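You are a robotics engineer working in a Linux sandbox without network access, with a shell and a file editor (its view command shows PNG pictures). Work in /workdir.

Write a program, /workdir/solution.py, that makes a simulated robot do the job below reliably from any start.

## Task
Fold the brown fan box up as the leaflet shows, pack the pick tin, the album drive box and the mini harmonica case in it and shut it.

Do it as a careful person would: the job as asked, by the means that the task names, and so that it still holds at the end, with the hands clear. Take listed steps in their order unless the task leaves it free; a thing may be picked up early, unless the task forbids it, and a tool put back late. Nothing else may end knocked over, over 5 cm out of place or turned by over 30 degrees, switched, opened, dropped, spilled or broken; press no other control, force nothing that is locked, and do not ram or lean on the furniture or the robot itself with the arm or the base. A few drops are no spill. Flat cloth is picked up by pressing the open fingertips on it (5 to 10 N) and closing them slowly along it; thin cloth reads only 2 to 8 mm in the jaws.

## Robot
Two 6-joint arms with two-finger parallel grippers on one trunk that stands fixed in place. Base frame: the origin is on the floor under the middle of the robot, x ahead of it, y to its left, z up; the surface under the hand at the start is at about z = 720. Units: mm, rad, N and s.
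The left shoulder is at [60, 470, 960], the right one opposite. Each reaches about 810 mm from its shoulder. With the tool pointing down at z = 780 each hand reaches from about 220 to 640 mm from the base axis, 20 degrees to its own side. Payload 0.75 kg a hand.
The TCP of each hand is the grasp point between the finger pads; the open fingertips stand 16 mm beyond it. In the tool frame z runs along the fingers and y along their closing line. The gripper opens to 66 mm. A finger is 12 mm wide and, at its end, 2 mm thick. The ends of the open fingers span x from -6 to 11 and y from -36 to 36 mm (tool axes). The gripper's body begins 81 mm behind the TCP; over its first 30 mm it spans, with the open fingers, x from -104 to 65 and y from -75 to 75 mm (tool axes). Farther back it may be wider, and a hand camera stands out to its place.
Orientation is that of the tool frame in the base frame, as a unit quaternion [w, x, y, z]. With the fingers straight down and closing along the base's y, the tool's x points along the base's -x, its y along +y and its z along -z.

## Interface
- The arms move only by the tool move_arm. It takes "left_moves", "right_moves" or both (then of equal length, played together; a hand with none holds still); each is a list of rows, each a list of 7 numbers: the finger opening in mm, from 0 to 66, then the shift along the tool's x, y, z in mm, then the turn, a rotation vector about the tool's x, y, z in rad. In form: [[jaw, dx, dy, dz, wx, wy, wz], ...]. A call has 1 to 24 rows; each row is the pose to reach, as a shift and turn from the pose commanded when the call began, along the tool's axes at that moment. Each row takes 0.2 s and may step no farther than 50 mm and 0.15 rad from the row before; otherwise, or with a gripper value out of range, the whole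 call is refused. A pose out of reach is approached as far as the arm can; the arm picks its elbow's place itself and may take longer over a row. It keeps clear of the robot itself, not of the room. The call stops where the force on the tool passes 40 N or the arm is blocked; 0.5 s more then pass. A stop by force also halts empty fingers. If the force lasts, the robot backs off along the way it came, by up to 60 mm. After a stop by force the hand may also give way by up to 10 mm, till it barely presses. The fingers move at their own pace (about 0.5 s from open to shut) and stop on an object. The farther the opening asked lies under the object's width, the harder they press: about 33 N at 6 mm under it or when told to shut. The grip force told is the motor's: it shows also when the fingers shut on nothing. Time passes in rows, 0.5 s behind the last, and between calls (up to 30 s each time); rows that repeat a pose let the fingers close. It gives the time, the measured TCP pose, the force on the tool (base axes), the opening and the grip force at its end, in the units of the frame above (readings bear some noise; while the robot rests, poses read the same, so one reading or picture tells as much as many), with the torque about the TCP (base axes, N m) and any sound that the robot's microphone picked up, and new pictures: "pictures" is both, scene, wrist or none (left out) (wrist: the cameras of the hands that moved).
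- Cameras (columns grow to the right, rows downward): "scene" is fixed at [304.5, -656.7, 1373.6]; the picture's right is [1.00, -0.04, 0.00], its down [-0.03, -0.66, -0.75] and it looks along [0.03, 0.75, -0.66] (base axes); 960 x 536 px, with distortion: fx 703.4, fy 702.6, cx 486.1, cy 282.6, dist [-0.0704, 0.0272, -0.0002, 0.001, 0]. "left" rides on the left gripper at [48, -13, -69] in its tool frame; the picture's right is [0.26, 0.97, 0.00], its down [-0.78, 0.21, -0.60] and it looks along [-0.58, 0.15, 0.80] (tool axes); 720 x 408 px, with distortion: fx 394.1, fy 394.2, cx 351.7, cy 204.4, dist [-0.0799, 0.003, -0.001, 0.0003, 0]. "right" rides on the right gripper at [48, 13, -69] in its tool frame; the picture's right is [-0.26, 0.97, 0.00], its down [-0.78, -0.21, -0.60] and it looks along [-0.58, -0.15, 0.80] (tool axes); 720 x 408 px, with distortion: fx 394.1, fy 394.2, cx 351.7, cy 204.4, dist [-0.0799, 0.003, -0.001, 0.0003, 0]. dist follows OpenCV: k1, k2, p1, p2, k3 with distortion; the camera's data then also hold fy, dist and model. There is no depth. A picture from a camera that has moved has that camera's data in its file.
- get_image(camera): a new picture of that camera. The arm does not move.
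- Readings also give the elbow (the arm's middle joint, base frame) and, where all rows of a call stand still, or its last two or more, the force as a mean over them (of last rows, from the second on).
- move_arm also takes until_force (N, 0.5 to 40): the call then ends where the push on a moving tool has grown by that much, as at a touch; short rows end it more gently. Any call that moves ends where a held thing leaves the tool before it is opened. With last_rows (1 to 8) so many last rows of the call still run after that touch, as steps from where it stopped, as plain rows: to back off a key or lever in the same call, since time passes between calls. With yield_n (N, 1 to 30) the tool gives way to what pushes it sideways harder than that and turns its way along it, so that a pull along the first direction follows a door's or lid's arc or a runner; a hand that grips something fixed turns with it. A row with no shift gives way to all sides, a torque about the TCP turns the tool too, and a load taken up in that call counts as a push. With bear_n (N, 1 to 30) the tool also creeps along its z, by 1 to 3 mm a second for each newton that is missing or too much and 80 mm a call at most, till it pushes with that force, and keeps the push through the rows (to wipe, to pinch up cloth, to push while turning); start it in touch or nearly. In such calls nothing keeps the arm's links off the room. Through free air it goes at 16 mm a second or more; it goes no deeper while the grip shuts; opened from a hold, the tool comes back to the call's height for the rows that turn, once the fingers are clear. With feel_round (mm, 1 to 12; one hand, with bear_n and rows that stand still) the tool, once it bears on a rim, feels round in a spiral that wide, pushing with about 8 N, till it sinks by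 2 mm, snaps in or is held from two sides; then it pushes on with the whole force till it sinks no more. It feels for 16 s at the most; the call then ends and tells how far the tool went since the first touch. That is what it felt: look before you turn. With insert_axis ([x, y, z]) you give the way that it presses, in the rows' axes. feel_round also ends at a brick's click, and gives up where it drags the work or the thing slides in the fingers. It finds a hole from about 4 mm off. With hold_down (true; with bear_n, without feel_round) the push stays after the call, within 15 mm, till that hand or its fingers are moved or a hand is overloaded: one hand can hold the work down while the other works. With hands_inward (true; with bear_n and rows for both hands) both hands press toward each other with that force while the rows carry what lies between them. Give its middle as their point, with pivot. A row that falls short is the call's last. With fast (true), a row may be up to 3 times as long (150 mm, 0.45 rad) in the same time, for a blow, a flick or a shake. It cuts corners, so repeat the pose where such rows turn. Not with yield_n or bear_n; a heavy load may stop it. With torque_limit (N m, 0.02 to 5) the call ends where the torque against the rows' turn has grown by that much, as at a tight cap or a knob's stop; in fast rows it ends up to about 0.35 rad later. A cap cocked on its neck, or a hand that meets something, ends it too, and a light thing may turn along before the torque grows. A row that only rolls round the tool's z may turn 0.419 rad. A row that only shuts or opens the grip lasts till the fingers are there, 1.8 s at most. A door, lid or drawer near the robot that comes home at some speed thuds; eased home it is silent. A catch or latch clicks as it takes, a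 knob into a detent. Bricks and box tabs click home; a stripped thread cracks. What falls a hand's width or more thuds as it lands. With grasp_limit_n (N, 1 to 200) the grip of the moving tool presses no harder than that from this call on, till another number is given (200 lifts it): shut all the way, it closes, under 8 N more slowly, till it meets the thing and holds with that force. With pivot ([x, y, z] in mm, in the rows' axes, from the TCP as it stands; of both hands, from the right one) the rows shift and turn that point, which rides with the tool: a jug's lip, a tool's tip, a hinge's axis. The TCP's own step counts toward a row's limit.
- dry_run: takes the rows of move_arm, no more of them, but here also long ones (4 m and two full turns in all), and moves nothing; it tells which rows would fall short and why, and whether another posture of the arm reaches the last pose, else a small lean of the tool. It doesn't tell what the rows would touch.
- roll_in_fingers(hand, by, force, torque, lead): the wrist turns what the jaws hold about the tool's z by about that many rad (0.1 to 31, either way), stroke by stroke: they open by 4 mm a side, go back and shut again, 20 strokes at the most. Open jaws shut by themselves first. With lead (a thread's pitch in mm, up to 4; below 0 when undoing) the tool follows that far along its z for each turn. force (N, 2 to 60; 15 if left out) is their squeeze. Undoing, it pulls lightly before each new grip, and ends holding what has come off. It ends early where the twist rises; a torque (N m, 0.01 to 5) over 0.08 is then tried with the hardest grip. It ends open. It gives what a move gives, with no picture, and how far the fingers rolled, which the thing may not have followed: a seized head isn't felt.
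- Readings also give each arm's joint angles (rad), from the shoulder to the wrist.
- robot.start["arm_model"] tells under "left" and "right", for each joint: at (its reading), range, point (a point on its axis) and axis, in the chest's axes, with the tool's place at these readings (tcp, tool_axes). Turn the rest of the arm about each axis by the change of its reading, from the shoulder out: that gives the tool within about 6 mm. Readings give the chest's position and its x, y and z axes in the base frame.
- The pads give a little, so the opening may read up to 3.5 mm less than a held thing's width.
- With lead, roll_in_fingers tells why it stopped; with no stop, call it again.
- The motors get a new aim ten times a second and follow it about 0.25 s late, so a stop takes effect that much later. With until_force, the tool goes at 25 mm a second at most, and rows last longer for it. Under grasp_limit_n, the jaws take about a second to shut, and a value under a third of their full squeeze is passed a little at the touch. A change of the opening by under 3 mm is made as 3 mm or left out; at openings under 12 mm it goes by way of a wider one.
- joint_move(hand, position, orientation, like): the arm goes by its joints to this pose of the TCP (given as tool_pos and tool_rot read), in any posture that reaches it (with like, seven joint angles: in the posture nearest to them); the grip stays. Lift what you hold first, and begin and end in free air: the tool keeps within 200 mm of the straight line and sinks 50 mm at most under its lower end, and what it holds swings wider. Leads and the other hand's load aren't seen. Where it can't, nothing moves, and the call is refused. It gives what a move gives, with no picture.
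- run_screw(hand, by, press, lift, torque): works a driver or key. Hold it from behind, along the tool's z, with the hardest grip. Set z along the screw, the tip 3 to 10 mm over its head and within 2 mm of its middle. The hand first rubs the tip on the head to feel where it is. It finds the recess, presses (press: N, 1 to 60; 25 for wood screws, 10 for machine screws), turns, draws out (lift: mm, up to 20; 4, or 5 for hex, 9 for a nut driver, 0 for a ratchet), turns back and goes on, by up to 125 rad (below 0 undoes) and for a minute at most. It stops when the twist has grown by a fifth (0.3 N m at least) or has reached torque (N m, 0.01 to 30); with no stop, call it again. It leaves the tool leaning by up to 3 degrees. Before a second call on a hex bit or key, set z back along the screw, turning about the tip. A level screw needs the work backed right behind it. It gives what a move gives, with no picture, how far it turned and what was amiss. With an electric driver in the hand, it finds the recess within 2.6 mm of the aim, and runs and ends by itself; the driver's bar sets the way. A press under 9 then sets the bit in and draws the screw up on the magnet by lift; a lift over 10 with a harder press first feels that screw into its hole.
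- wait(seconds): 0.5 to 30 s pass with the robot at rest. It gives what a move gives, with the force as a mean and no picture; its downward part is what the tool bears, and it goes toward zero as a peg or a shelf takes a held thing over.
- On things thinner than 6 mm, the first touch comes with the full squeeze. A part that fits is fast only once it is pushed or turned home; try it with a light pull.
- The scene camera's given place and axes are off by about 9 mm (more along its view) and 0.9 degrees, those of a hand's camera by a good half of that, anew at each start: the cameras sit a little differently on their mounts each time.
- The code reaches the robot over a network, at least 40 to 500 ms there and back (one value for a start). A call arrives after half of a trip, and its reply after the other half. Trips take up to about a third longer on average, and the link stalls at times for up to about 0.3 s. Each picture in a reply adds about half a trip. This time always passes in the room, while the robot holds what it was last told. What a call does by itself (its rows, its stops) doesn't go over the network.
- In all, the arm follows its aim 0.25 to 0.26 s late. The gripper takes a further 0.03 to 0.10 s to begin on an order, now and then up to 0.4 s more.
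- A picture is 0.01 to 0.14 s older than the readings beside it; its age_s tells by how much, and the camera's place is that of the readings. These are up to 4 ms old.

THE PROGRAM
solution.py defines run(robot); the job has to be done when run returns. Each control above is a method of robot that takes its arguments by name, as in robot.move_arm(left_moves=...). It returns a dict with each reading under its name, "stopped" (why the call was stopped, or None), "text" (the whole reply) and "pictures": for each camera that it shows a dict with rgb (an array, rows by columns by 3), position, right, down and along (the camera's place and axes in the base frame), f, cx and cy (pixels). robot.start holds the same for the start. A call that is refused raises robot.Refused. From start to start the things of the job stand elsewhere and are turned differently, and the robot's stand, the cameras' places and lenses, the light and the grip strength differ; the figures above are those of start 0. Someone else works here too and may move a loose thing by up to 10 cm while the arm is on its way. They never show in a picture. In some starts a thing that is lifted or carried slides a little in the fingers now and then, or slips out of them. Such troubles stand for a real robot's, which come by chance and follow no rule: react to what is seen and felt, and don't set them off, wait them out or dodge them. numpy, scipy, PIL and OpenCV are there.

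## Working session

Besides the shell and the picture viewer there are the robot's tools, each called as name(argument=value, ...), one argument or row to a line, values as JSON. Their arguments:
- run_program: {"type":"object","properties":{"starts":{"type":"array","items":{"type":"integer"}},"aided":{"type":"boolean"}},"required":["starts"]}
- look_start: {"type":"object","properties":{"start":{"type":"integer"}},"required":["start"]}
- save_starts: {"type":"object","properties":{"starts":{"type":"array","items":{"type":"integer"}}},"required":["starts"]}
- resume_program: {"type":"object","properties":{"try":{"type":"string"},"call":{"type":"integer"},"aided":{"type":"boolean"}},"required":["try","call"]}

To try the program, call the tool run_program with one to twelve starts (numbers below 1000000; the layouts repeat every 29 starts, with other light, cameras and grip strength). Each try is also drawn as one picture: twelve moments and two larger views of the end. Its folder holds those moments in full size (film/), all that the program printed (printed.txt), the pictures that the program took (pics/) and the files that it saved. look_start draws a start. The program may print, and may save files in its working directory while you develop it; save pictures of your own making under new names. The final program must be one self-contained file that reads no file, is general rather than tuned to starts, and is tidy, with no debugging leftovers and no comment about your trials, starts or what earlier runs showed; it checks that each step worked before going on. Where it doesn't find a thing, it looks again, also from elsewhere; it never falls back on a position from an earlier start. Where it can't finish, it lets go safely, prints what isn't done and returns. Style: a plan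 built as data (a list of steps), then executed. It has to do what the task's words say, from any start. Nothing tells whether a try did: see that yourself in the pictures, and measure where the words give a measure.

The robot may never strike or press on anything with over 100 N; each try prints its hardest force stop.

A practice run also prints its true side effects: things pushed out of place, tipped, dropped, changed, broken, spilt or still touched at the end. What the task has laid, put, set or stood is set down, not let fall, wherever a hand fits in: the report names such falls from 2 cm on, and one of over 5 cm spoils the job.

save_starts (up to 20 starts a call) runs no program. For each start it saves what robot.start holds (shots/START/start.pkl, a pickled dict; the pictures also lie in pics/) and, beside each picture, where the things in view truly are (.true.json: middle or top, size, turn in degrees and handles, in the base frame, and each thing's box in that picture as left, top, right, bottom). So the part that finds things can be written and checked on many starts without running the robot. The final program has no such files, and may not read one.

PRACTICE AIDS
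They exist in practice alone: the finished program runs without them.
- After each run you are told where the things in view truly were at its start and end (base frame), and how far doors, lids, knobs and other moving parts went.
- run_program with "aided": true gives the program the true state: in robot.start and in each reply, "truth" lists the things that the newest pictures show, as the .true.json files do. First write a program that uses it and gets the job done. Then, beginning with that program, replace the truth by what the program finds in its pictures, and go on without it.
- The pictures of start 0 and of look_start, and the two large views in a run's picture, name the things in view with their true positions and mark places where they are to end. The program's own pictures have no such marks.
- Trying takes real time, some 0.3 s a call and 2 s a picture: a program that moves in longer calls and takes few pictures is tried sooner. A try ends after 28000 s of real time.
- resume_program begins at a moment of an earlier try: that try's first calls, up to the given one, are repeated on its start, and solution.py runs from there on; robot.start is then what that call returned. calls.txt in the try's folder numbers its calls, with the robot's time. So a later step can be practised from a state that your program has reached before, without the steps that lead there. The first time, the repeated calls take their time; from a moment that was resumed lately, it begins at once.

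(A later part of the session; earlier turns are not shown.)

run_program(
  starts=[42,46,22,23,24,25,27,33,57,38,13,17],
  aided=true,
)

```text
start 42: the program ran to its end; ended at 1101 s after 571 calls; force stops 0; side effects: none; picture: runs/086_start42/film.png
truly, at the start (base frame, mm): brown fan box middle [396.0, 299.0, 722.0], turned 179.0 degrees; pick tin middle [416.0, -125.0, 732.0], turned -74.0 degrees; brown fan box inside top [396.0, 297.0, 723.0], turned 179.0 degrees; album drive box middle [486.0, -99.0, 733.0], turned -69.0 degrees; mini harmonica case middle [551.0, -75.0, 734.0], turned -65.0 degrees; brown fan box lid flap middle [392.0, 34.0, 721.0], turned to 0.0 degrees (shut 90.0, open 0.0); merchandise tray middle [484.0, -100.0, 725.0], turned -70.0 degrees; brown fan box back wall middle [395.0, 205.0, 722.0], turned to 0.2 degrees (shut 90.0, open 0.0); brown fan box lid middle [394.0, 117.0, 721.0], turned to 0.0 degrees (shut 90.0, open 0.0); brown fan box right lid wing middle [294.0, 116.0, 722.0], turned to 0.0 degrees (shut 90.0, open 0.0); brown fan box left back ear middle [505.0, 204.0, 722.0], turned to 0.2 degrees (shut 90.0, open 0.0); brown fan box right back ear middle [285.0, 208.0, 722.0], turned to 0.2 degrees (shut 90.0, open 0.0); brown fan box left side middle [507.0, 297.0, 722.0], turned to -0.0 degrees (shut 90.0, open 0.0); brown fan box right side middle [286.0, 300.0, 722.0], turned to -0.0 degrees (shut 90.0, open 0.0); brown fan box left lid wing middle [494.0, 113.0, 721.0], turned to 0.0 degrees (shut 90.0, open 0.0); brown fan box front wall middle [398.0, 392.0, 722.0], turned to 0.3 degrees (shut 90.0, open 0.0)
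truly, at the end (base frame, mm): brown fan box middle [355.0, 32.0, 721.0], turned -1.0 degrees; brown fan box inside top [355.0, 34.0, 723.0], turned -1.0 degrees; folded tour t-shirt middle [431.0, -341.0, 772.0], turned -90.0 degrees; folded tour t-shirt middle [427.0, -339.0, 751.0], turned -89.0 degrees; folded tour t-shirt middle [427.0, -345.0, 730.0], turned -91.0 degrees; tour t-shirt middle [369.0, 580.0, 748.0], its own corners (two of the hem, then the upper outer ends) [[367.0, 478.0, 722.0], [353.0, 581.0, 722.0], [478.0, 582.0, 721.0], [297.0, 521.0, 721.0]], the middle of its top edge [442.0, 667.0, 726.0], 19% lying open; brown fan box back wall middle [355.0, 102.0, 746.0], turned to 87.5 degrees (shut 90.0, open 0.0); brown fan box left back ear middle [296.0, 99.0, 745.0], turned to 89.4 degrees (shut 90.0, open 0.0); brown fan box right back ear middle [415.0, 97.0, 745.0], turned to 89.4 degrees (shut 90.0, open 0.0)
truly, parts that move: brown fan box lid flap turns from 90 (shut) to 0 (open) degrees: 0 at the start, 0 to 123.8 on the way, 85.3 at the end; brown fan box back wall turns from 90 (shut) to 0 (open) degrees: 0.2 at the start, -1.2 to 90.5 on the way, 87.5 at the end; brown fan box lid turns from 90 (shut) to 0 (open) degrees: 0 at the start, -0.4 to 93.1 on the way, 93.1 at the end; brown fan box right lid wing turns from 90 (shut) to 0 (open) degrees: 0 at the start, 0 to 172 on the way, 102.4 at the end; brown fan box left back ear turns from 90 (shut) to 0 (open) degrees: 0.2 at the start, -78.9 to 158.3 on the way, 89.4 at the end; brown fan box right back ear turns from 90 (shut) to 0 (open) degrees: 0.2 at the start, -78.4 to 154.1 on the way, 89.4 at the end; brown fan box left side turns from 90 (shut) to 0 (open) degrees: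 -0 at the start, -0 to 161 on the way, 90.4 at the end; brown fan box right side turns from 90 (shut) to 0 (open) degrees: -0 at the start, -0 to 160.8 on the way, 90.1 at the end
room -42.0 462.0 606.0
316 r [ -5 -59   5] e[-5  3 -3] F[ 0 -1  1] w20 | inner=92 top=77 stopped in row 4 (right hand): the held thing left the tool; the commanded pose is now the measured one
!! FAILED w- 390 the wing- stands at 69 degrees
== end @ 571
lid=93 be+=90 w+=103 s-=90 fe-=90 be-=90 s+=91 fe+=90 inner=94 top=87 front=90 w-=103 flap=85 back=88

start 46: the program ran to its end; ended at 873 s after 428 calls; force stops 0; side effects: none; picture: runs/086_start46/film.png
truly, at the start (base frame, mm): brown fan box middle [441.0, 89.0, 722.0], turned 8.0 degrees; pick tin middle [438.0, -224.0, 732.0], turned 85.0 degrees; brown fan box inside top [441.0, 90.0, 723.0], turned 8.0 degrees; album drive box middle [364.0, -223.0, 733.0], turned 89.0 degrees; mini harmonica case middle [294.0, -222.0, 734.0], turned 94.0 degrees; folded tour t-shirt middle [431.0, -441.0, 772.0], turned -90.0 degrees; brown fan box left side middle [332.0, 72.0, 722.0], turned to 0.0 degrees (shut 90.0, open 0.0); merchandise tray middle [366.0, -223.0, 725.0], turned 89.0 degrees; brown fan box left front ear middle [346.0, -21.0, 722.0], turned to -0.0 degrees (shut 90.0, open 0.0); folded tour t-shirt middle [427.0, -439.0, 751.0], turned -89.0 degrees; brown fan box left back ear middle [318.0, 164.0, 721.0], turned to 0.0 degrees (shut 90.0, open 0.0); folded tour t-shirt middle [427.0, -445.0, 730.0], turned -91.0 degrees; brown fan box front wall middle [455.0, -4.0, 722.0], turned to -0.0 degrees (shut 90.0, open 0.0); brown fan box back wall middle [428.0, 181.0, 722.0], turned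 to 0.2 degrees (shut 90.0, open 0.0); brown fan box wall top middle [459.0, -31.0, 722.0], turned to -0.0 degrees (shut 90.0, open 0.0); brown fan box left lid wing middle [315.0, 256.0, 722.0], turned to -0.0 degrees (shut 90.0, open 0.0)
truly, at the end (base frame, mm): folded tour t-shirt middle [431.0, -441.0, 772.0], turned -90.0 degrees; tour t-shirt middle [366.0, 482.0, 749.0], its own corners (two of the hem, then the upper outer ends) [[361.0, 375.0, 723.0], [348.0, 481.0, 721.0], [474.0, 482.0, 721.0], [299.0, 413.0, 721.0]], the middle of its top edge [441.0, 560.0, 725.0], 18% lying open; folded tour t-shirt middle [427.0, -439.0, 751.0], turned -89.0 degrees; folded tour t-shirt middle [427.0, -445.0, 730.0], turned -91.0 degrees; merchandise tray middle [366.0, -223.0, 725.0], turned 89.0 degrees; brown fan box wall top middle [359.0, -104.0, 770.0], turned to 83.3 degrees (shut 90.0, open 0.0); brown fan box front wall middle [359.0, -108.0, 746.0], turned to 89.4 degrees (shut 90.0, open 0.0); brown fan box lid flap middle [359.0, -96.0, 749.0], turned to 86.7 degrees (shut 90.0, open 0.0)
truly, parts that move: brown fan box left side turns from 90 (shut) to 0 (open) degrees: 0 at the start, 0 to 160.7 on the way, 89.6 at the end; brown fan box left front ear turns from 90 (shut) to 0 (open) degrees: -0 at the start, -77.9 to 163.4 on the way, 89.6 at the end; brown fan box left back ear turns from 90 (shut) to 0 (open) degrees: 0 at the start, -77.9 to 160.4 on the way, 89.4 at the end; brown fan box front wall turns from 90 (shut) to 0 (open) degrees: -0 at the start, -0.2 to 90.4 on the way, 89.4 at the end; brown fan box back wall turns from 90 (shut) to 0 (open) degrees: 0.2 at the start, -1.2 to 90.5 on the way, 87.5 at the end; brown fan box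 wall top turns from 90 (shut) to 0 (open) degrees: -0 at the start, -0.3 to 96.6 on the way, 83.3 at the end; brown fan box left lid wing turns from 90 (shut) to 0 (open) degrees: -0 at the start, -0 to 172 on the way, 102.7 at the end; brown fan box lid flap turns from 90 (shut) to 0 (open) degrees: 0 at the start, 0 to 125.4 on the way, 86.7 at the end
room -171.0 366.0 576.0
== end @ 428
back=87 lid=93 s-=90 fe-=90 be-=90 s+=91 fe+=90 be+=89 inner=96 top=84 front=90 w+=103 w-=103 flap=87

start 22: the program ran to its end; ended at 1002 s after 490 calls; force stops 0; side effects: none; picture: runs/086_start22/film.png
truly, at the start (base frame, mm): brown fan box middle [386.0, 259.0, 721.0], turned -157.0 degrees; pick tin middle [325.0, -160.0, 732.0], turned -89.0 degrees; brown fan box inside top [387.0, 257.0, 723.0], turned -157.0 degrees; album drive box middle [399.0, -153.0, 733.0], turned -84.0 degrees; mini harmonica case middle [468.0, -146.0, 734.0], turned -80.0 degrees; brown fan box left side middle [488.0, 302.0, 721.0], turned to 0.0 degrees (shut 90.0, open 0.0); brown fan box left front ear middle [450.0, 389.0, 721.0], turned to -0.0 degrees (shut 90.0, open 0.0); brown fan box front wall middle [349.0, 344.0, 721.0], turned to -0.0 degrees (shut 90.0, open 0.0); brown fan box left back ear middle [524.0, 217.0, 721.0], turned to 0.0 degrees (shut 90.0, open 0.0); merchandise tray middle [397.0, -153.0, 725.0], turned -84.0 degrees; brown fan box inner wall middle [328.0, 394.0, 721.0], turned to 0.0 degrees (shut 90.0, open 0.0); brown fan box back wall middle [423.0, 173.0, 721.0], turned to -0.0 degrees (shut 90.0, open 0.0); brown fan box right lid wing middle [367.0, 50.0, 721.0], turned to 0.0 degrees (shut 90.0, open 0.0); tour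 t-shirt middle [370.0, 562.0, 757.0], its own corners (two of the hem, then the upper outer ends) [[360.0, 478.0, 722.0], [343.0, 570.0, 722.0], [471.0, 579.0, 721.0], [295.0, 505.0, 721.0]], the middle of its top edge [439.0, 650.0, 727.0], 17% lying open; brown fan box lid flap middle [491.0, 15.0, 721.0], turned to 0.0 degrees (shut 90.0, open 0.0); brown fan box left lid wing middle [551.0, 129.0, 721.0], turned to 0.0 degrees (shut 90.0, open 0.0)
truly, at the end (base frame, mm): brown fan box middle [374.0, 232.0, 722.0], turned -172.0 degrees; pick tin middle [325.0, -160.0, 732.0], turned -89.0 degrees; brown fan box inside top [374.0, 230.0, 723.0], turned -172.0 degrees; album drive box middle [399.0, -153.0, 733.0], turned -84.0 degrees; mini harmonica case middle [468.0, -146.0, 734.0], turned -80.0 degrees; folded tour t-shirt middle [431.0, -341.0, 772.0], turned -90.0 degrees; folded tour t-shirt middle [427.0, -339.0, 751.0], turned -89.0 degrees; folded tour t-shirt middle [427.0, -345.0, 730.0], turned -91.0 degrees; brown fan box back wall middle [387.0, 139.0, 722.0], turned to -0.0 degrees (shut 90.0, open 0.0); brown fan box lid middle [399.0, 52.0, 721.0], turned to 0.0 degrees (shut 90.0, open 0.0); brown fan box left lid wing middle [498.0, 63.0, 722.0], turned to 0.4 degrees (shut 90.0, open 0.0); brown fan box left back ear middle [496.0, 155.0, 722.0], turned to 0.3 degrees (shut 90.0, open 0.0); brown fan box right lid wing middle [300.0, 36.0, 722.0], turned to 0.2 degrees (shut 90.0, open 0.0); brown fan box lid flap middle [410.0, -30.0, 721.0], turned to -0.0 degrees (shut 90.0, open 0.0); brown fan box right back ear middle [277.0, 125.0, 722.0], turned to 0.1 degrees (shut 90.0, open 0.0); brown fan box left side middle [484.0, 247.0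, 722.0], turned to 0.2 degrees (shut 90.0, open 0.0)
truly, parts that move: brown fan box left side turns from 90 (shut) to 0 (open) degrees: 0 at the start, 0 to 0.2 on the way, 0.2 at the end; brown fan box left front ear turns from 90 (shut) to 0 (open) degrees: -0 at the start, -0 to 0.1 on the way, 0.1 at the end; brown fan box front wall turns from 90 (shut) to 0 (open) degrees: -0 at the start, -0 to -0 on the way, 0 at the end; brown fan box left back ear turns from 90 (shut) to 0 (open) degrees: 0 at the start, 0 to 0.3 on the way, 0.3 at the end; brown fan box inner wall turns from 90 (shut) to 0 (open) degrees: 0 at the start, 0 to 0.1 on the way, 0.1 at the end; brown fan box back wall turns from 90 (shut) to 0 (open) degrees: -0 at the start, -0 to -0 on the way, -0 at the end; brown fan box right lid wing turns from 90 (shut) to 0 (open) degrees: 0 at the start, 0 to 0.2 on the way, 0.2 at the end; brown fan box lid flap turns from 90 (shut) to 0 (open) degrees: 0 at the start, -0.1 to 0 on the way, -0 at the end
room -102.0 429.0 603.0
!! FAILED place 158 the blank would not turn
!! FAILED place 266 the blank would not turn
!! FAILED place 374 the blank would not turn
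!! FAILED place 482 the blank would not turn
!! gave up

start 23: the program ran to its end; ended at 861 s after 438 calls; force stops 0; side effects: none; picture: runs/086_start23/film.png
truly, at the start (base frame, mm): brown fan box middle [447.0, 211.0, 721.0], turned 173.0 degrees; pick tin middle [328.0, -153.0, 732.0], turned -95.0 degrees; brown fan box inside top [446.0, 209.0, 723.0], turned 173.0 degrees; album drive box middle [402.0, -154.0, 733.0], turned -90.0 degrees; mini harmonica case middle [472.0, -154.0, 734.0], turned -86.0 degrees; brown fan box right side middle [337.0, 225.0, 721.0], turned to 0.0 degrees (shut 90.0, open 0.0); brown fan box right back ear middle [325.0, 133.0, 721.0], turned to 0.0 degrees (shut 90.0, open 0.0); brown fan box back wall middle [435.0, 118.0, 721.0], turned to -0.0 degrees (shut 90.0, open 0.0); brown fan box right front ear middle [349.0, 319.0, 721.0], turned to -0.0 degrees (shut 90.0, open 0.0); brown fan box front wall middle [458.0, 303.0, 721.0], turned to -0.0 degrees (shut 90.0, open 0.0); brown fan box right lid wing middle [324.0, 41.0, 721.0], turned to 0.0 degrees (shut 90.0, open 0.0); brown fan box wall top middle [462.0, 331.0, 721.0], turned to -0.0 degrees (shut 90.0, open 0.0); brown fan box lid middle [424.0, 31.0, 721.0], turned to 0.0 degrees (shut 90.0, open 0.0); merchandise tray middle [400.0, -154.0, 725.0], turned -90.0 degrees; brown fan box left side middle [556.0, 197.0, 721.0], turned to 0.0 degrees (shut 90.0, open 0.0); brown fan box inner wall middle [465.0, 357.0, 721.0], turned to 0.0 degrees (shut 90.0, open 0.0)
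truly, at the end (base frame, mm): brown fan box middle [346.0, -30.0, 721.0], turned -1.0 degrees; pick tin middle [390.0, -27.0, 731.0], turned -91.0 degrees; brown fan box inside top [346.0, -28.0, 723.0], turned -1.0 degrees; folded tour t-shirt middle [431.0, -341.0, 772.0], turned -90.0 degrees; folded tour t-shirt middle [427.0, -339.0, 751.0], turned -89.0 degrees; tour t-shirt middle [370.0, 562.0, 757.0], its own corners (two of the hem, then the upper outer ends) [[360.0, 478.0, 722.0], [343.0, 570.0, 722.0], [471.0, 579.0, 721.0], [295.0, 505.0, 721.0]], the middle of its top edge [439.0, 650.0, 727.0], 17% lying open; folded tour t-shirt middle [427.0, -345.0, 730.0], turned -91.0 degrees; merchandise tray middle [399.0, -157.0, 725.0], turned -91.0 degrees; brown fan box wall top middle [345.0, -96.0, 770.0], turned to 83.6 degrees (shut 90.0, open 0.0); brown fan box front wall middle [345.0, -99.0, 746.0], turned to 89.5 degrees (shut 90.0, open 0.0); brown fan box inner wall middle [345.0, -92.0, 747.0], turned to 95.8 degrees (shut 90.0, open 0.0)
truly, parts that move: brown fan box right side turns from 90 (shut) to 0 (open) degrees: 0 at the start, 0 to 160.7 on the way, 90.1 at the end; brown fan box right back ear turns from 90 (shut) to 0 (open) degrees: 0 at the start, -77.9 to 154.4 on the way, 89.4 at the end; brown fan box back wall turns from 90 (shut) to 0 (open) degrees: -0 at the start, -1 to 90.5 on the way, 87.4 at the end; brown fan box right front ear turns from 90 (shut) to 0 (open) degrees: -0 at the start, -77.9 to 155.4 on the way, 89.6 at the end; brown fan box front wall turns from 90 (shut) to 0 (open) degrees: -0 at the start, -0.3 to 90.5 on the way, 89.5 at the end; brown fan box right lid wing turns from 90 (shut) to 0 (open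) degrees: 0 at the start, 0 to 172 on the way, 102.8 at the end; brown fan box wall top turns from 90 (shut) to 0 (open) degrees: -0 at the start, -0.1 to 98 on the way, 83.6 at the end; brown fan box lid turns from 90 (shut) to 0 (open) degrees: 0 at the start, -0.2 to 93 on the way, 93 at the end
room -102.0 450.0 651.0
== end @ 438
s-=89 fe-=90 be-=89 s+=90 fe+=89 be+=90 inner=97 top=83 front=90 w+=103 w-=103 flap=86 lid=93 back=87

start 24: the program ran to its end; ended at 954 s after 440 calls; force stops 1, the hardest at 40 N; side effects: none; picture: runs/086_start24/film.png
truly, at the start (base frame, mm): brown fan box middle [433.0, 235.0, 721.0], turned 136.0 degrees; pick tin middle [276.0, -204.0, 732.0], turned -94.0 degrees; brown fan box inside top [432.0, 234.0, 723.0], turned 136.0 degrees; album drive box middle [350.0, -204.0, 733.0], turned -90.0 degrees; mini harmonica case middle [420.0, -203.0, 734.0], turned -85.0 degrees; brown fan box left back ear middle [448.0, 92.0, 721.0], turned to 0.0 degrees (shut 90.0, open 0.0); brown fan box left lid wing middle [377.0, 33.0, 721.0], turned to 0.0 degrees (shut 90.0, open 0.0); brown fan box back wall middle [368.0, 168.0, 721.0], turned to -0.0 degrees (shut 90.0, open 0.0); brown fan box lid middle [307.0, 105.0, 721.0], turned to 0.0 degrees (shut 90.0, open 0.0); brown fan box left side middle [512.0, 158.0, 721.0], turned to 0.0 degrees (shut 90.0, open 0.0); brown fan box lid flap middle [249.0, 45.0, 721.0], turned to 0.0 degrees (shut 90.0, open 0.0); merchandise tray middle [348.0, -204.0, 725.0], turned -90.0 degrees; brown fan box right lid wing middle [233.0, 172.0, 721.0], turned to 0.0 degrees (shut 90.0, open 0.0); brown fan box right back ear middle [289.0, 245.0, 721.0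], turned to 0.0 degrees (shut 90.0, open 0.0); folded tour t-shirt middle [431.0, -391.0, 772.0], turned -90.0 degrees; brown fan box left front ear middle [578.0, 226.0, 721.0], turned to -0.0 degrees (shut 90.0, open 0.0)
truly, at the end (base frame, mm): brown fan box middle [353.0, -31.0, 721.0], turned 0.0 degrees; folded tour t-shirt middle [431.0, -391.0, 772.0], turned -90.0 degrees; tour t-shirt middle [370.0, 512.0, 757.0], its own corners (two of the hem, then the upper outer ends) [[360.0, 428.0, 722.0], [343.0, 520.0, 722.0], [471.0, 529.0, 721.0], [295.0, 455.0, 721.0]], the middle of its top edge [439.0, 600.0, 727.0], 17% lying open; folded tour t-shirt middle [427.0, -389.0, 751.0], turned -89.0 degrees; folded tour t-shirt middle [427.0, -395.0, 730.0], turned -91.0 degrees; merchandise tray middle [348.0, -204.0, 725.0], turned -90.0 degrees; brown fan box wall top middle [353.0, -97.0, 770.0], turned to 86.5 degrees (shut 90.0, open 0.0); brown fan box inner wall middle [353.0, -94.0, 746.0], turned to 93.9 degrees (shut 90.0, open 0.0); brown fan box left front ear middle [295.0, -97.0, 746.0], turned to 89.6 degrees (shut 90.0, open 0.0); brown fan box lid flap middle [353.0, -89.0, 749.0], turned to 85.3 degrees (shut 90.0, open 0.0)
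truly, parts that move: brown fan box left back ear turns from 90 (shut) to 0 (open) degrees: 0 at the start, -78.9 to 161.4 on the way, 89.4 at the end; brown fan box left lid wing turns from 90 (shut) to 0 (open) degrees: 0 at the start, 0 to 172 on the way, 102.9 at the end; brown fan box back wall turns from 90 (shut) to 0 (open) degrees: -0 at the start, -0.8 to 90.5 on the way, 87.5 at the end; brown fan box lid turns from 90 (shut) to 0 (open) degrees: 0 at the start, -0.3 to 93 on the way, 93 at the end; brown fan box left side turns from 90 (shut) to 0 (open) degrees: 0 at the start, 0 to 161.5 on the way, 89.9 at the end; brown fan box lid flap turns from 90 (shut) to 0 (open) degrees: 0 at the start, 0 to 124.5 on the way, 85.3 at the end; brown fan box right lid wing turns from 90 (shut) to 0 (open) degrees: 0 at the start, 0 to 172 on the way, 103 at the end; brown fan box right back ear turns from 90 (shut) to 0 (open) degrees: 0 at the start, -77.5 to 155.1 on the way, 89.5 at the end
room -147.0 408.0 627.0
95 l [-104    9    4] e[-2  1  0] F[-2  3  6] w66 |  stopped in row 6 (left hand): the force on the tool passed its limit at 40 N (the readings are from after the stop); 
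!! FAILED s- 95 the arm was stopped: stopped in row 6 (left hand): the force on the tool passed its limit at 40 N (the readings are from after the stop); the commanded po
== end @ 440
be+=90 s-=90 fe-=90 be-=90 s+=92 fe+=90 inner=94 top=86 front=90 w+=104 w-=103 flap=85 lid=93 back=88

start 25: the program ran to its end; ended at 822 s after 448 calls; force stops 0; side effects: none; picture: runs/086_start25/film.png
truly, at the start (base frame, mm): brown fan box middle [402.0, 183.0, 721.0], turned -167.0 degrees; pick tin middle [549.0, -166.0, 732.0], turned 113.0 degrees; brown fan box inside top [402.0, 181.0, 723.0], turned -167.0 degrees; album drive box middle [483.0, -200.0, 733.0], turned 117.0 degrees; mini harmonica case middle [421.0, -232.0, 734.0], turned 121.0 degrees; brown fan box right side middle [294.0, 157.0, 721.0], turned to 0.0 degrees (shut 90.0, open 0.0); brown fan box right back ear middle [316.0, 67.0, 721.0], turned to 0.0 degrees (shut 90.0, open 0.0); brown fan box back wall middle [423.0, 92.0, 721.0], turned to -0.0 degrees (shut 90.0, open 0.0); brown fan box right front ear middle [272.0, 249.0, 721.0], turned to -0.0 degrees (shut 90.0, open 0.0); brown fan box right lid wing middle [347.0, -20.0, 721.0], turned to 0.0 degrees (shut 90.0, open 0.0); brown fan box front wall middle [380.0, 273.0, 721.0], turned to -0.0 degrees (shut 90.0, open 0.0); brown fan box lid middle [444.0, 6.0, 721.0], turned to 0.0 degrees (shut 90.0, open 0.0); brown fan box wall top middle [374.0, 300.0, 721.0], turned to -0.0 degrees (shut 90.0, open 0.0); brown fan box left side middle [509.0, 208.0, 721.0], turned to 0.0 degrees (shut 90.0, open 0.0); brown fan box left back ear middle [531.0, 118.0, 721.0], turned to 0.0 degrees (shut 90.0,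 open 0.0); brown fan box inner wall middle [367.0, 326.0, 721.0], turned to 0.0 degrees (shut 90.0, open 0.0)
truly, at the end (base frame, mm): brown fan box middle [358.0, -56.0, 721.0], turned 1.0 degrees; folded tour t-shirt middle [431.0, -441.0, 772.0], turned -90.0 degrees; tour t-shirt middle [370.0, 463.0, 756.0], its own corners (two of the hem, then the upper outer ends) [[360.0, 378.0, 722.0], [343.0, 470.0, 722.0], [471.0, 479.0, 721.0], [295.0, 405.0, 721.0]], the middle of its top edge [439.0, 550.0, 727.0], 17% lying open; folded tour t-shirt middle [427.0, -439.0, 751.0], turned -89.0 degrees; folded tour t-shirt middle [427.0, -445.0, 730.0], turned -91.0 degrees; brown fan box wall top middle [359.0, -122.0, 770.0], turned to 85.7 degrees (shut 90.0, open 0.0); merchandise tray middle [485.0, -199.0, 725.0], turned 117.0 degrees; brown fan box front wall middle [359.0, -125.0, 746.0], turned to 89.5 degrees (shut 90.0, open 0.0); brown fan box lid flap middle [359.0, -114.0, 751.0], turned to 86.4 degrees (shut 90.0, open 0.0); brown fan box inner wall middle [359.0, -118.0, 746.0], turned to 94.4 degrees (shut 90.0, open 0.0)
truly, parts that move: brown fan box right side turns from 90 (shut) to 0 (open) degrees: 0 at the start, 0 to 160.6 on the way, 91.3 at the end; brown fan box right back ear turns from 90 (shut) to 0 (open) degrees: 0 at the start, -77.7 to 158 on the way, 89.5 at the end; brown fan box back wall turns from 90 (shut) to 0 (open) degrees: -0 at the start, -1.3 to 90.5 on the way, 87.4 at the end; brown fan box right front ear turns from 90 (shut) to 0 (open) degrees: -0 at the start, -77.7 to 90 on the way, 89.6 at the end; brown fan box right lid wing turns from 90 (shut) to 0 (open) degrees: 0 at the start, -0.1 to 172 on the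 way, 102.8 at the end; brown fan box front wall turns from 90 (shut) to 0 (open) degrees: -0 at the start, -0.1 to 90.5 on the way, 89.5 at the end; brown fan box lid turns from 90 (shut) to 0 (open) degrees: 0 at the start, -0.2 to 92.2 on the way, 92.2 at the end; brown fan box wall top turns from 90 (shut) to 0 (open) degrees: -0 at the start, -1 to 98.6 on the way, 85.7 at the end
room -147.0 348.0 630.0
== end @ 448
s-=90 fe-=90 be-=90 s+=92 fe+=90 be+=90 inner=94 top=85 front=90 back=87 w+=103 w-=103 flap=86 lid=92

start 27: the program ran to its end; ended at 952 s after 423 calls; force stops 0; side effects: none; picture: runs/086_start27/film.png
truly, at the start (base frame, mm): brown fan box middle [392.0, 176.0, 721.0], turned 19.0 degrees; pick tin middle [276.0, -145.0, 732.0], turned -98.0 degrees; brown fan box inside top [392.0, 177.0, 723.0], turned 19.0 degrees; album drive box middle [350.0, -150.0, 733.0], turned -94.0 degrees; mini harmonica case middle [420.0, -155.0, 734.0], turned -89.0 degrees; folded tour t-shirt middle [381.0, -341.0, 772.0], turned -90.0 degrees; merchandise tray middle [348.0, -150.0, 725.0], turned -94.0 degrees; folded tour t-shirt middle [377.0, -339.0, 751.0], turned -89.0 degrees; brown fan box left side middle [287.0, 140.0, 721.0], turned to 0.0 degrees (shut 90.0, open 0.0); brown fan box left front ear middle [318.0, 50.0, 721.0], turned to -0.0 degrees (shut 90.0, open 0.0); brown fan box left back ear middle [258.0, 228.0, 721.0], turned to 0.0 degrees (shut 90.0, open 0.0); brown fan box front wall middle [422.0, 87.0, 721.0], turned to -0.0 degrees (shut 90.0, open 0.0); brown fan box back wall middle [362.0, 264.0, 721.0], turned to -0.0 degrees (shut 90.0, open 0.0); brown fan box wall top middle [431.0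, 61.0, 721.0], turned to -0.0 degrees (shut 90.0, open 0.0); brown fan box inner wall middle [440.0, 36.0, 721.0], turned to 0.0 degrees (shut 90.0, open 0.0); brown fan box right side middle [497.0, 211.0, 721.0], turned to 0.0 degrees (shut 90.0, open 0.0)
truly, at the end (base frame, mm): brown fan box middle [347.0, -15.0, 721.0], turned -1.0 degrees; pick tin middle [390.0, -14.0, 731.0], turned -91.0 degrees; brown fan box inside top [347.0, -13.0, 723.0], turned -1.0 degrees; album drive box middle [348.0, -5.0, 732.0], turned -86.0 degrees; folded tour t-shirt middle [381.0, -341.0, 772.0], turned -90.0 degrees; folded tour t-shirt middle [377.0, -339.0, 751.0], turned -89.0 degrees; tour t-shirt middle [320.0, 563.0, 757.0], its own corners (two of the hem, then the upper outer ends) [[310.0, 478.0, 722.0], [293.0, 570.0, 722.0], [421.0, 579.0, 721.0], [245.0, 505.0, 721.0]], the middle of its top edge [389.0, 650.0, 727.0], 17% lying open; merchandise tray middle [348.0, -150.0, 725.0], turned -94.0 degrees; brown fan box wall top middle [346.0, -81.0, 770.0], turned to 82.7 degrees (shut 90.0, open 0.0)
truly, parts that move: brown fan box left side turns from 90 (shut) to 0 (open) degrees: 0 at the start, 0 to 160.3 on the way, 90.7 at the end; brown fan box left front ear turns from 90 (shut) to 0 (open) degrees: -0 at the start, -76.6 to 166.5 on the way, 89.6 at the end; brown fan box left back ear turns from 90 (shut) to 0 (open) degrees: 0 at the start, -76.6 to 160.2 on the way, 89.5 at the end; brown fan box front wall turns from 90 (shut) to 0 (open) degrees: -0 at the start, -0.1 to 90.4 on the way, 89.5 at the end; brown fan box back wall turns from 90 (shut) to 0 (open) degrees: -0 at the start, -0.9 to 90.5 on the way, 87.4 at the end; brown fan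 box wall top turns from 90 (shut) to 0 (open) degrees: -0 at the start, -0.5 to 94.5 on the way, 82.7 at the end; brown fan box inner wall turns from 90 (shut) to 0 (open) degrees: 0 at the start, 0 to 109.1 on the way, 96.4 at the end; brown fan box right side turns from 90 (shut) to 0 (open) degrees: 0 at the start, 0 to 160.7 on the way, 91.2 at the end
room -93.0 450.0 603.0
== end @ 423
s-=91 fe-=90 be-=90 s+=92 fe+=90 be+=90 inner=97 top=84 front=90 w+=104 w-=103 flap=87 lid=92 back=88

start 33: the program ran to its end; ended at 791 s after 407 calls; force stops 0; side effects: none; picture: runs/086_start33/film.png
truly, at the start (base frame, mm): brown fan box middle [403.0, 120.0, 721.0], turned -162.0 degrees; pick tin middle [326.0, -253.0, 732.0], turned -94.0 degrees; brown fan box inside top [404.0, 118.0, 723.0], turned -162.0 degrees; album drive box middle [400.0, -253.0, 733.0], turned -90.0 degrees; mini harmonica case middle [470.0, -253.0, 734.0], turned -86.0 degrees; brown fan box right back ear middle [326.0, -2.0, 721.0], turned to 0.0 degrees (shut 90.0, open 0.0); brown fan box right side middle [298.0, 86.0, 721.0], turned to 0.0 degrees (shut 90.0, open 0.0); brown fan box back wall middle [432.0, 31.0, 721.0], turned to -0.0 degrees (shut 90.0, open 0.0); brown fan box right lid wing middle [364.0, -86.0, 721.0], turned to 0.0 degrees (shut 90.0, open 0.0); brown fan box lid middle [458.0, -53.0, 721.0], turned to -0.0 degrees (shut 90.0, open 0.0); brown fan box right front ear middle [269.0, 177.0, 721.0], turned to -0.0 degrees (shut 90.0, open 0.0); brown fan box front wall middle [375.0, 209.0, 721.0], turned to -0.0 degrees (shut 90.0, open 0.0); brown fan box wall top middle [367.0, 235.0, 721.0], turned to -0.0 degrees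 (shut 90.0, open 0.0); brown fan box left back ear middle [537.0, 65.0, 721.0], turned to 0.0 degrees (shut 90.0, open 0.0); brown fan box left side middle [509.0, 153.0, 721.0], turned to 0.0 degrees (shut 90.0, open 0.0); merchandise tray middle [398.0, -253.0, 725.0], turned -90.0 degrees
truly, at the end (base frame, mm): folded tour t-shirt middle [431.0, -441.0, 772.0], turned -90.0 degrees; tour t-shirt middle [370.0, 462.0, 757.0], its own corners (two of the hem, then the upper outer ends) [[360.0, 378.0, 722.0], [343.0, 470.0, 722.0], [471.0, 479.0, 721.0], [295.0, 405.0, 721.0]], the middle of its top edge [439.0, 550.0, 727.0], 17% lying open; folded tour t-shirt middle [427.0, -439.0, 751.0], turned -89.0 degrees; merchandise tray middle [398.0, -253.0, 725.0], turned -90.0 degrees; brown fan box wall top middle [350.0, -128.0, 770.0], turned to 88.3 degrees (shut 90.0, open 0.0); brown fan box front wall middle [350.0, -131.0, 746.0], turned to 89.4 degrees (shut 90.0, open 0.0); brown fan box lid flap middle [350.0, -120.0, 749.0], turned to 85.7 degrees (shut 90.0, open 0.0)
truly, parts that move: brown fan box right back ear turns from 90 (shut) to 0 (open) degrees: 0 at the start, -78 to 157.8 on the way, 89.4 at the end; brown fan box right side turns from 90 (shut) to 0 (open) degrees: 0 at the start, 0 to 160.7 on the way, 90.7 at the end; brown fan box back wall turns from 90 (shut) to 0 (open) degrees: -0 at the start, -0.7 to 90.6 on the way, 87.5 at the end; brown fan box right lid wing turns from 90 (shut) to 0 (open) degrees: 0 at the start, -0.1 to 172 on the way, 102.8 at the end; brown fan box lid turns from 90 (shut) to 0 (open) degrees: -0 at the start, -0.5 to 93.1 on the way, 93.1 at the end; brown fan box right front ear turns from 90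 (shut) to 0 (open) degrees: -0 at the start, -78 to 160.5 on the way, 89.6 at the end; brown fan box front wall turns from 90 (shut) to 0 (open) degrees: -0 at the start, -0.2 to 90.4 on the way, 89.4 at the end; brown fan box wall top turns from 90 (shut) to 0 (open) degrees: -0 at the start, -0.3 to 96.6 on the way, 88.3 at the end
room -201.0 351.0 597.0
== end @ 407
s-=90 be-=89 fe-=90 s+=91 be+=90 fe+=90 inner=93 top=88 front=90 w+=103 w-=103 flap=86 lid=93 back=88

start 57: the program ran to its end; ended at 766 s after 411 calls; force stops 0; side effects: none; picture: runs/086_start57/film.png
truly, at the start (base frame, mm): brown fan box middle [463.0, 245.0, 722.0], turned -14.0 degrees; pick tin middle [518.0, -114.0, 732.0], turned 100.0 degrees; brown fan box inside top [464.0, 246.0, 723.0], turned -14.0 degrees; album drive box middle [446.0, -133.0, 733.0], turned 105.0 degrees; mini harmonica case middle [378.0, -150.0, 734.0], turned 109.0 degrees; merchandise tray middle [448.0, -132.0, 725.0], turned 104.0 degrees; folded tour t-shirt middle [431.0, -341.0, 772.0], turned -90.0 degrees; folded tour t-shirt middle [427.0, -339.0, 751.0], turned -89.0 degrees; brown fan box left front ear middle [333.0, 179.0, 722.0], turned to -0.0 degrees (shut 90.0, open 0.0); brown fan box left side middle [356.0, 271.0, 722.0], turned to -0.0 degrees (shut 90.0, open 0.0); brown fan box front wall middle [441.0, 154.0, 722.0], turned to -0.0 degrees (shut 90.0, open 0.0); folded tour t-shirt middle [427.0, -345.0, 730.0], turned -91.0 degrees; brown fan box wall top middle [434.0, 128.0, 722.0], turned to 0.0 degrees (shut 90.0, open 0.0); brown fan box inner wall middle [428.0, 101.0, 722.0], turned to 0.0 degrees (shut 90.0, open 0.0); brown fan box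 left back ear middle [378.0, 361.0, 721.0], turned to 0.0 degrees (shut 90.0, open 0.0); brown fan box back wall middle [485.0, 335.0, 721.0], turned to 0.0 degrees (shut 90.0, open 0.0)
truly, at the end (base frame, mm): brown fan box middle [352.0, 6.0, 721.0], turned -1.0 degrees; brown fan box inside top [352.0, 7.0, 723.0], turned -1.0 degrees; folded tour t-shirt middle [431.0, -341.0, 772.0], turned -90.0 degrees; folded tour t-shirt middle [427.0, -339.0, 751.0], turned -89.0 degrees; tour t-shirt middle [370.0, 563.0, 757.0], its own corners (two of the hem, then the upper outer ends) [[361.0, 478.0, 722.0], [343.0, 570.0, 722.0], [471.0, 579.0, 721.0], [295.0, 505.0, 721.0]], the middle of its top edge [439.0, 650.0, 727.0], 17% lying open; folded tour t-shirt middle [427.0, -345.0, 730.0], turned -91.0 degrees; merchandise tray middle [448.0, -133.0, 725.0], turned 104.0 degrees
truly, parts that move: brown fan box left front ear turns from 90 (shut) to 0 (open) degrees: -0 at the start, -78.5 to 163.2 on the way, 89.6 at the end; brown fan box left side turns from 90 (shut) to 0 (open) degrees: -0 at the start, -0 to 160.9 on the way, 90.3 at the end; brown fan box front wall turns from 90 (shut) to 0 (open) degrees: -0 at the start, -0.2 to 90.5 on the way, 89.4 at the end; brown fan box wall top turns from 90 (shut) to 0 (open) degrees: 0 at the start, -0.1 to 98.7 on the way, 83.7 at the end; brown fan box inner wall turns from 90 (shut) to 0 (open) degrees: 0 at the start, 0 to 110.8 on the way, 95.4 at the end; brown fan box left back ear turns from 90 (shut) to 0 (open) degrees: 0 at the start, -78.5 to 160.8 on the way, 89.4 at the end; brown fan box back wall turns from 90 (shut) to 0 (open) degrees: 0 at the start, -0.9 to 90.5 on the way, 87.4 at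 the end; brown fan box left lid wing turns from 90 (shut) to 0 (open) degrees: -0 at the start, -0 to 172 on the way, 102.4 at the end
room -66.0 456.0 630.0
215 r [ -3 -60   5] e[-3  2 -2] F[2 3 0] w19 | inner=101 top=72 stopped in row 4 (right hand): the held thing left the tool; the commanded pose is now the measured one
== end @ 411
s-=90 fe-=90 be-=90 s+=90 fe+=90 be+=89 inner=96 top=84 front=90 w+=103 w-=103 flap=87 lid=93 back=87

start 38: the program ran to its end; ended at 761 s after 422 calls; force stops 0; side effects: none; picture: runs/086_start38/film.png
truly, at the start (base frame, mm): brown fan box middle [274.0, 242.0, 721.0], turned -141.0 degrees; pick tin middle [371.0, -126.0, 732.0], turned -98.0 degrees; brown fan box inside top [275.0, 241.0, 723.0], turned -141.0 degrees; album drive box middle [445.0, -131.0, 733.0], turned -94.0 degrees; mini harmonica case middle [515.0, -136.0, 734.0], turned -89.0 degrees; brown fan box left back ear middle [418.0, 239.0, 721.0], turned to 0.0 degrees (shut 90.0, open 0.0); brown fan box left side middle [360.0, 311.0, 721.0], turned to 0.0 degrees (shut 90.0, open 0.0); merchandise tray middle [443.0, -131.0, 725.0], turned -94.0 degrees; brown fan box left lid wing middle [467.0, 161.0, 721.0], turned to 0.0 degrees (shut 90.0, open 0.0); brown fan box left front ear middle [301.0, 385.0, 721.0], turned to -0.0 degrees (shut 90.0, open 0.0); brown fan box right lid wing middle [310.0, 36.0, 721.0], turned to 0.0 degrees (shut 90.0, open 0.0); brown fan box back wall middle [332.0, 169.0, 721.0], turned to -0.0 degrees (shut 90.0, open 0.0); folded tour t-shirt middle [381.0, -341.0, 772.0], turned -90.0 degrees; box leaflet middle [717.0, 230.0, 853.0], turned -89.0 degrees; brown fan box lid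 flap middle [439.0, 35.0, 721.0], turned to 0.0 degrees (shut 90.0, open 0.0); folded tour t-shirt middle [377.0, -339.0, 751.0], turned -89.0 degrees
truly, at the end (base frame, mm): brown fan box middle [356.0, 5.0, 721.0], turned 0.0 degrees; brown fan box inside top [356.0, 6.0, 723.0], turned 0.0 degrees; folded tour t-shirt middle [381.0, -341.0, 772.0], turned -90.0 degrees; folded tour t-shirt middle [377.0, -339.0, 751.0], turned -89.0 degrees; tour t-shirt middle [320.0, 562.0, 757.0], its own corners (two of the hem, then the upper outer ends) [[310.0, 478.0, 722.0], [293.0, 570.0, 722.0], [421.0, 579.0, 721.0], [245.0, 505.0, 721.0]], the middle of its top edge [389.0, 650.0, 727.0], 17% lying open; folded tour t-shirt middle [377.0, -345.0, 730.0], turned -91.0 degrees; merchandise tray middle [445.0, -136.0, 725.0], turned -92.0 degrees
truly, parts that move: brown fan box left back ear turns from 90 (shut) to 0 (open) degrees: 0 at the start, -77.7 to 160.2 on the way, 89.4 at the end; brown fan box left side turns from 90 (shut) to 0 (open) degrees: 0 at the start, 0 to 160.7 on the way, 90.3 at the end; brown fan box left lid wing turns from 90 (shut) to 0 (open) degrees: 0 at the start, 0 to 172 on the way, 102.3 at the end; brown fan box left front ear turns from 90 (shut) to 0 (open) degrees: -0 at the start, -77.8 to 165.9 on the way, 89.6 at the end; brown fan box right lid wing turns from 90 (shut) to 0 (open) degrees: 0 at the start, 0 to 172 on the way, 102.5 at the end; brown fan box back wall turns from 90 (shut) to 0 (open) degrees: -0 at the start, -0.8 to 90.5 on the way, 87.4 at the end; brown fan box lid flap turns from 90 (shut) to 0 (open) degrees: 0 at the start, 0 to 123 on the way, 86.8 at the end; brown fan box lid turns from 90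 (shut) to 0 (open) degrees: -0 at the start, -0.5 to 92.9 on the way, 92.9 at the end
room -69.0 456.0 618.0
== end @ 422
s-=90 fe-=90 be-=90 s+=92 fe+=89 be+=89 inner=98 top=82 front=90 w+=103 w-=103 flap=87 lid=93 back=86

start 13: the program ran to its end; ended at 1228 s after 581 calls; force stops 0; side effects: none; picture: runs/086_start13/film.png
truly, at the start (base frame, mm): brown fan box middle [396.0, 299.0, 722.0], turned 179.0 degrees; pick tin middle [416.0, -125.0, 732.0], turned -74.0 degrees; brown fan box inside top [396.0, 297.0, 723.0], turned 179.0 degrees; album drive box middle [486.0, -99.0, 733.0], turned -69.0 degrees; mini harmonica case middle [551.0, -75.0, 734.0], turned -65.0 degrees; brown fan box back wall middle [395.0, 205.0, 722.0], turned to 0.2 degrees (shut 90.0, open 0.0); brown fan box right back ear middle [285.0, 208.0, 722.0], turned to 0.2 degrees (shut 90.0, open 0.0); brown fan box lid middle [394.0, 117.0, 721.0], turned to 0.0 degrees (shut 90.0, open 0.0); brown fan box right side middle [286.0, 300.0, 722.0], turned to -0.0 degrees (shut 90.0, open 0.0); brown fan box right lid wing middle [294.0, 116.0, 722.0], turned to 0.0 degrees (shut 90.0, open 0.0); brown fan box left back ear middle [505.0, 204.0, 722.0], turned to 0.2 degrees (shut 90.0, open 0.0); brown fan box left lid wing middle [494.0, 113.0, 721.0], turned to 0.0 degrees (shut 90.0, open 0.0); brown fan box left side middle [507.0, 297.0, 722.0], turned to -0.0 degrees (shut 90.0, open 0.0); brown fan box front wall middle [398.0, 392.0, 722.0], turned to 0.3 degrees (shut 90.0, open 0.0); brown fan box lid flap middle [392.0, 34.0, 721.0], turned to 0.0 degrees (shut 90.0, open 0.0); brown fan box right front ear middle [287.0, 395.0, 722.0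], turned to -0.0 degrees (shut 90.0, open 0.0)
truly, at the end (base frame, mm): brown fan box middle [355.0, 33.0, 721.0], turned 1.0 degrees; brown fan box inside top [355.0, 34.0, 723.0], turned 1.0 degrees; folded tour t-shirt middle [431.0, -341.0, 772.0], turned -90.0 degrees; folded tour t-shirt middle [427.0, -339.0, 751.0], turned -89.0 degrees; tour t-shirt middle [370.0, 578.0, 749.0], its own corners (two of the hem, then the upper outer ends) [[357.0, 478.0, 722.0], [350.0, 581.0, 722.0], [477.0, 581.0, 721.0], [295.0, 521.0, 721.0]], the middle of its top edge [441.0, 667.0, 726.0], 18% lying open; folded tour t-shirt middle [427.0, -345.0, 730.0], turned -91.0 degrees; brown fan box back wall middle [354.0, 103.0, 746.0], turned to 87.4 degrees (shut 90.0, open 0.0); brown fan box left back ear middle [294.0, 98.0, 746.0], turned to 89.4 degrees (shut 90.0, open 0.0); brown fan box right back ear middle [414.0, 99.0, 745.0], turned to 89.4 degrees (shut 90.0, open 0.0)
truly, parts that move: brown fan box back wall turns from 90 (shut) to 0 (open) degrees: 0.2 at the start, -1 to 90.5 on the way, 87.4 at the end; brown fan box right back ear turns from 90 (shut) to 0 (open) degrees: 0.2 at the start, -78.2 to 152.8 on the way, 89.4 at the end; brown fan box lid turns from 90 (shut) to 0 (open) degrees: 0 at the start, -0.2 to 92.3 on the way, 92.3 at the end; brown fan box right side turns from 90 (shut) to 0 (open) degrees: -0 at the start, -0 to 160.8 on the way, 90.2 at the end; brown fan box right lid wing turns from 90 (shut) to 0 (open) degrees: 0 at the start, 0 to 172 on the way, 102.8 at the end; brown fan box left back ear turns from 90 (shut) to 0 (open) degrees: 0.2 at the start, -78.8 to 159.6 on the way, 89.4 at the end; brown fan box left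 lid wing turns from 90 (shut) to 0 (open) degrees: 0 at the start, 0 to 172 on the way, 102.7 at the end; brown fan box left side turns from 90 (shut) to 0 (open) degrees: -0 at the start, -0 to 161 on the way, 89.3 at the end
room -45.0 465.0 603.0
!! FAILED place 70 the arm was stopped: out of reach
!! FAILED w- 364 the wing- stands at 74 degrees
!! FAILED w- 400 the wing- stands at 72 degrees
== end @ 581
s-=89 fe-=90 be-=90 s+=90 fe+=90 be+=89 inner=94 top=87 front=90 w+=103 w-=103 flap=86 lid=92 back=87

start 17: the program ran to its end; ended at 859 s after 426 calls; force stops 0; side effects: none; picture: runs/086_start17/film.png
truly, at the start (base frame, mm): brown fan box middle [441.0, 89.0, 722.0], turned 8.0 degrees; pick tin middle [438.0, -224.0, 732.0], turned 85.0 degrees; brown fan box inside top [441.0, 90.0, 723.0], turned 8.0 degrees; album drive box middle [364.0, -223.0, 733.0], turned 89.0 degrees; mini harmonica case middle [294.0, -222.0, 734.0], turned 94.0 degrees; folded tour t-shirt middle [431.0, -441.0, 772.0], turned -90.0 degrees; folded tour t-shirt middle [427.0, -439.0, 751.0], turned -89.0 degrees; merchandise tray middle [366.0, -223.0, 725.0], turned 89.0 degrees; folded tour t-shirt middle [427.0, -445.0, 730.0], turned -91.0 degrees; brown fan box left side middle [332.0, 72.0, 722.0], turned to 0.0 degrees (shut 90.0, open 0.0); brown fan box left front ear middle [346.0, -21.0, 722.0], turned to -0.0 degrees (shut 90.0, open 0.0); brown fan box left back ear middle [318.0, 164.0, 721.0], turned to 0.0 degrees (shut 90.0, open 0.0); brown fan box front wall middle [455.0, -4.0, 722.0], turned to -0.0 degrees (shut 90.0, open 0.0); brown fan box wall top middle [459.0, -31.0, 722.0], turned to -0.0 degrees (shut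 90.0, open 0.0); brown fan box inner wall middle [463.0, -57.0, 722.0], turned to 0.0 degrees (shut 90.0, open 0.0); brown fan box back wall middle [428.0, 181.0, 722.0], turned to 0.2 degrees (shut 90.0, open 0.0)
truly, at the end (base frame, mm): folded tour t-shirt middle [431.0, -441.0, 772.0], turned -90.0 degrees; tour t-shirt middle [366.0, 481.0, 748.0], its own corners (two of the hem, then the upper outer ends) [[358.0, 377.0, 722.0], [350.0, 482.0, 722.0], [475.0, 483.0, 721.0], [293.0, 414.0, 721.0]], the middle of its top edge [440.0, 563.0, 725.0], 19% lying open; folded tour t-shirt middle [427.0, -439.0, 751.0], turned -89.0 degrees; folded tour t-shirt middle [427.0, -445.0, 730.0], turned -91.0 degrees; merchandise tray middle [366.0, -223.0, 725.0], turned 89.0 degrees; brown fan box wall top middle [362.0, -117.0, 770.0], turned to 84.8 degrees (shut 90.0, open 0.0); brown fan box front wall middle [362.0, -120.0, 746.0], turned to 89.4 degrees (shut 90.0, open 0.0); brown fan box lid flap middle [361.0, -108.0, 749.0], turned to 86.6 degrees (shut 90.0, open 0.0)
truly, parts that move: brown fan box left side turns from 90 (shut) to 0 (open) degrees: 0 at the start, 0 to 161.2 on the way, 89.9 at the end; brown fan box left front ear turns from 90 (shut) to 0 (open) degrees: -0 at the start, -78.9 to 166.3 on the way, 89.6 at the end; brown fan box left back ear turns from 90 (shut) to 0 (open) degrees: 0 at the start, -78.9 to 163.8 on the way, 89.4 at the end; brown fan box front wall turns from 90 (shut) to 0 (open) degrees: -0 at the start, -0.2 to 90.4 on the way, 89.4 at the end; brown fan box wall top turns from 90 (shut) to 0 (open) degrees: -0 at the start, -0.2 to 97 on the way, 84.8 at the end; brown fan box inner wall turns from 90 (shut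) to 0 (open) degrees: 0 at the start, 0 to 110.3 on the way, 94.4 at the end; brown fan box back wall turns from 90 (shut) to 0 (open) degrees: 0.2 at the start, -1.2 to 90.6 on the way, 87.5 at the end; brown fan box lid flap turns from 90 (shut) to 0 (open) degrees: 0 at the start, 0 to 127.5 on the way, 86.6 at the end
room -171.0 357.0 663.0
231 r [ -5 -52  14] e[-5  0 -8] F[2 3 2] w37 | inner=49 front=88 top=91 fe-=90 stopped in row 8 (right hand): the held thing left the tool; the commanded pose is now the 
== end @ 426
s-=90 fe-=90 be-=89 s+=91 fe+=90 be+=90 inner=94 top=85 front=90 w+=103 w-=103 flap=87 lid=93 back=88
```

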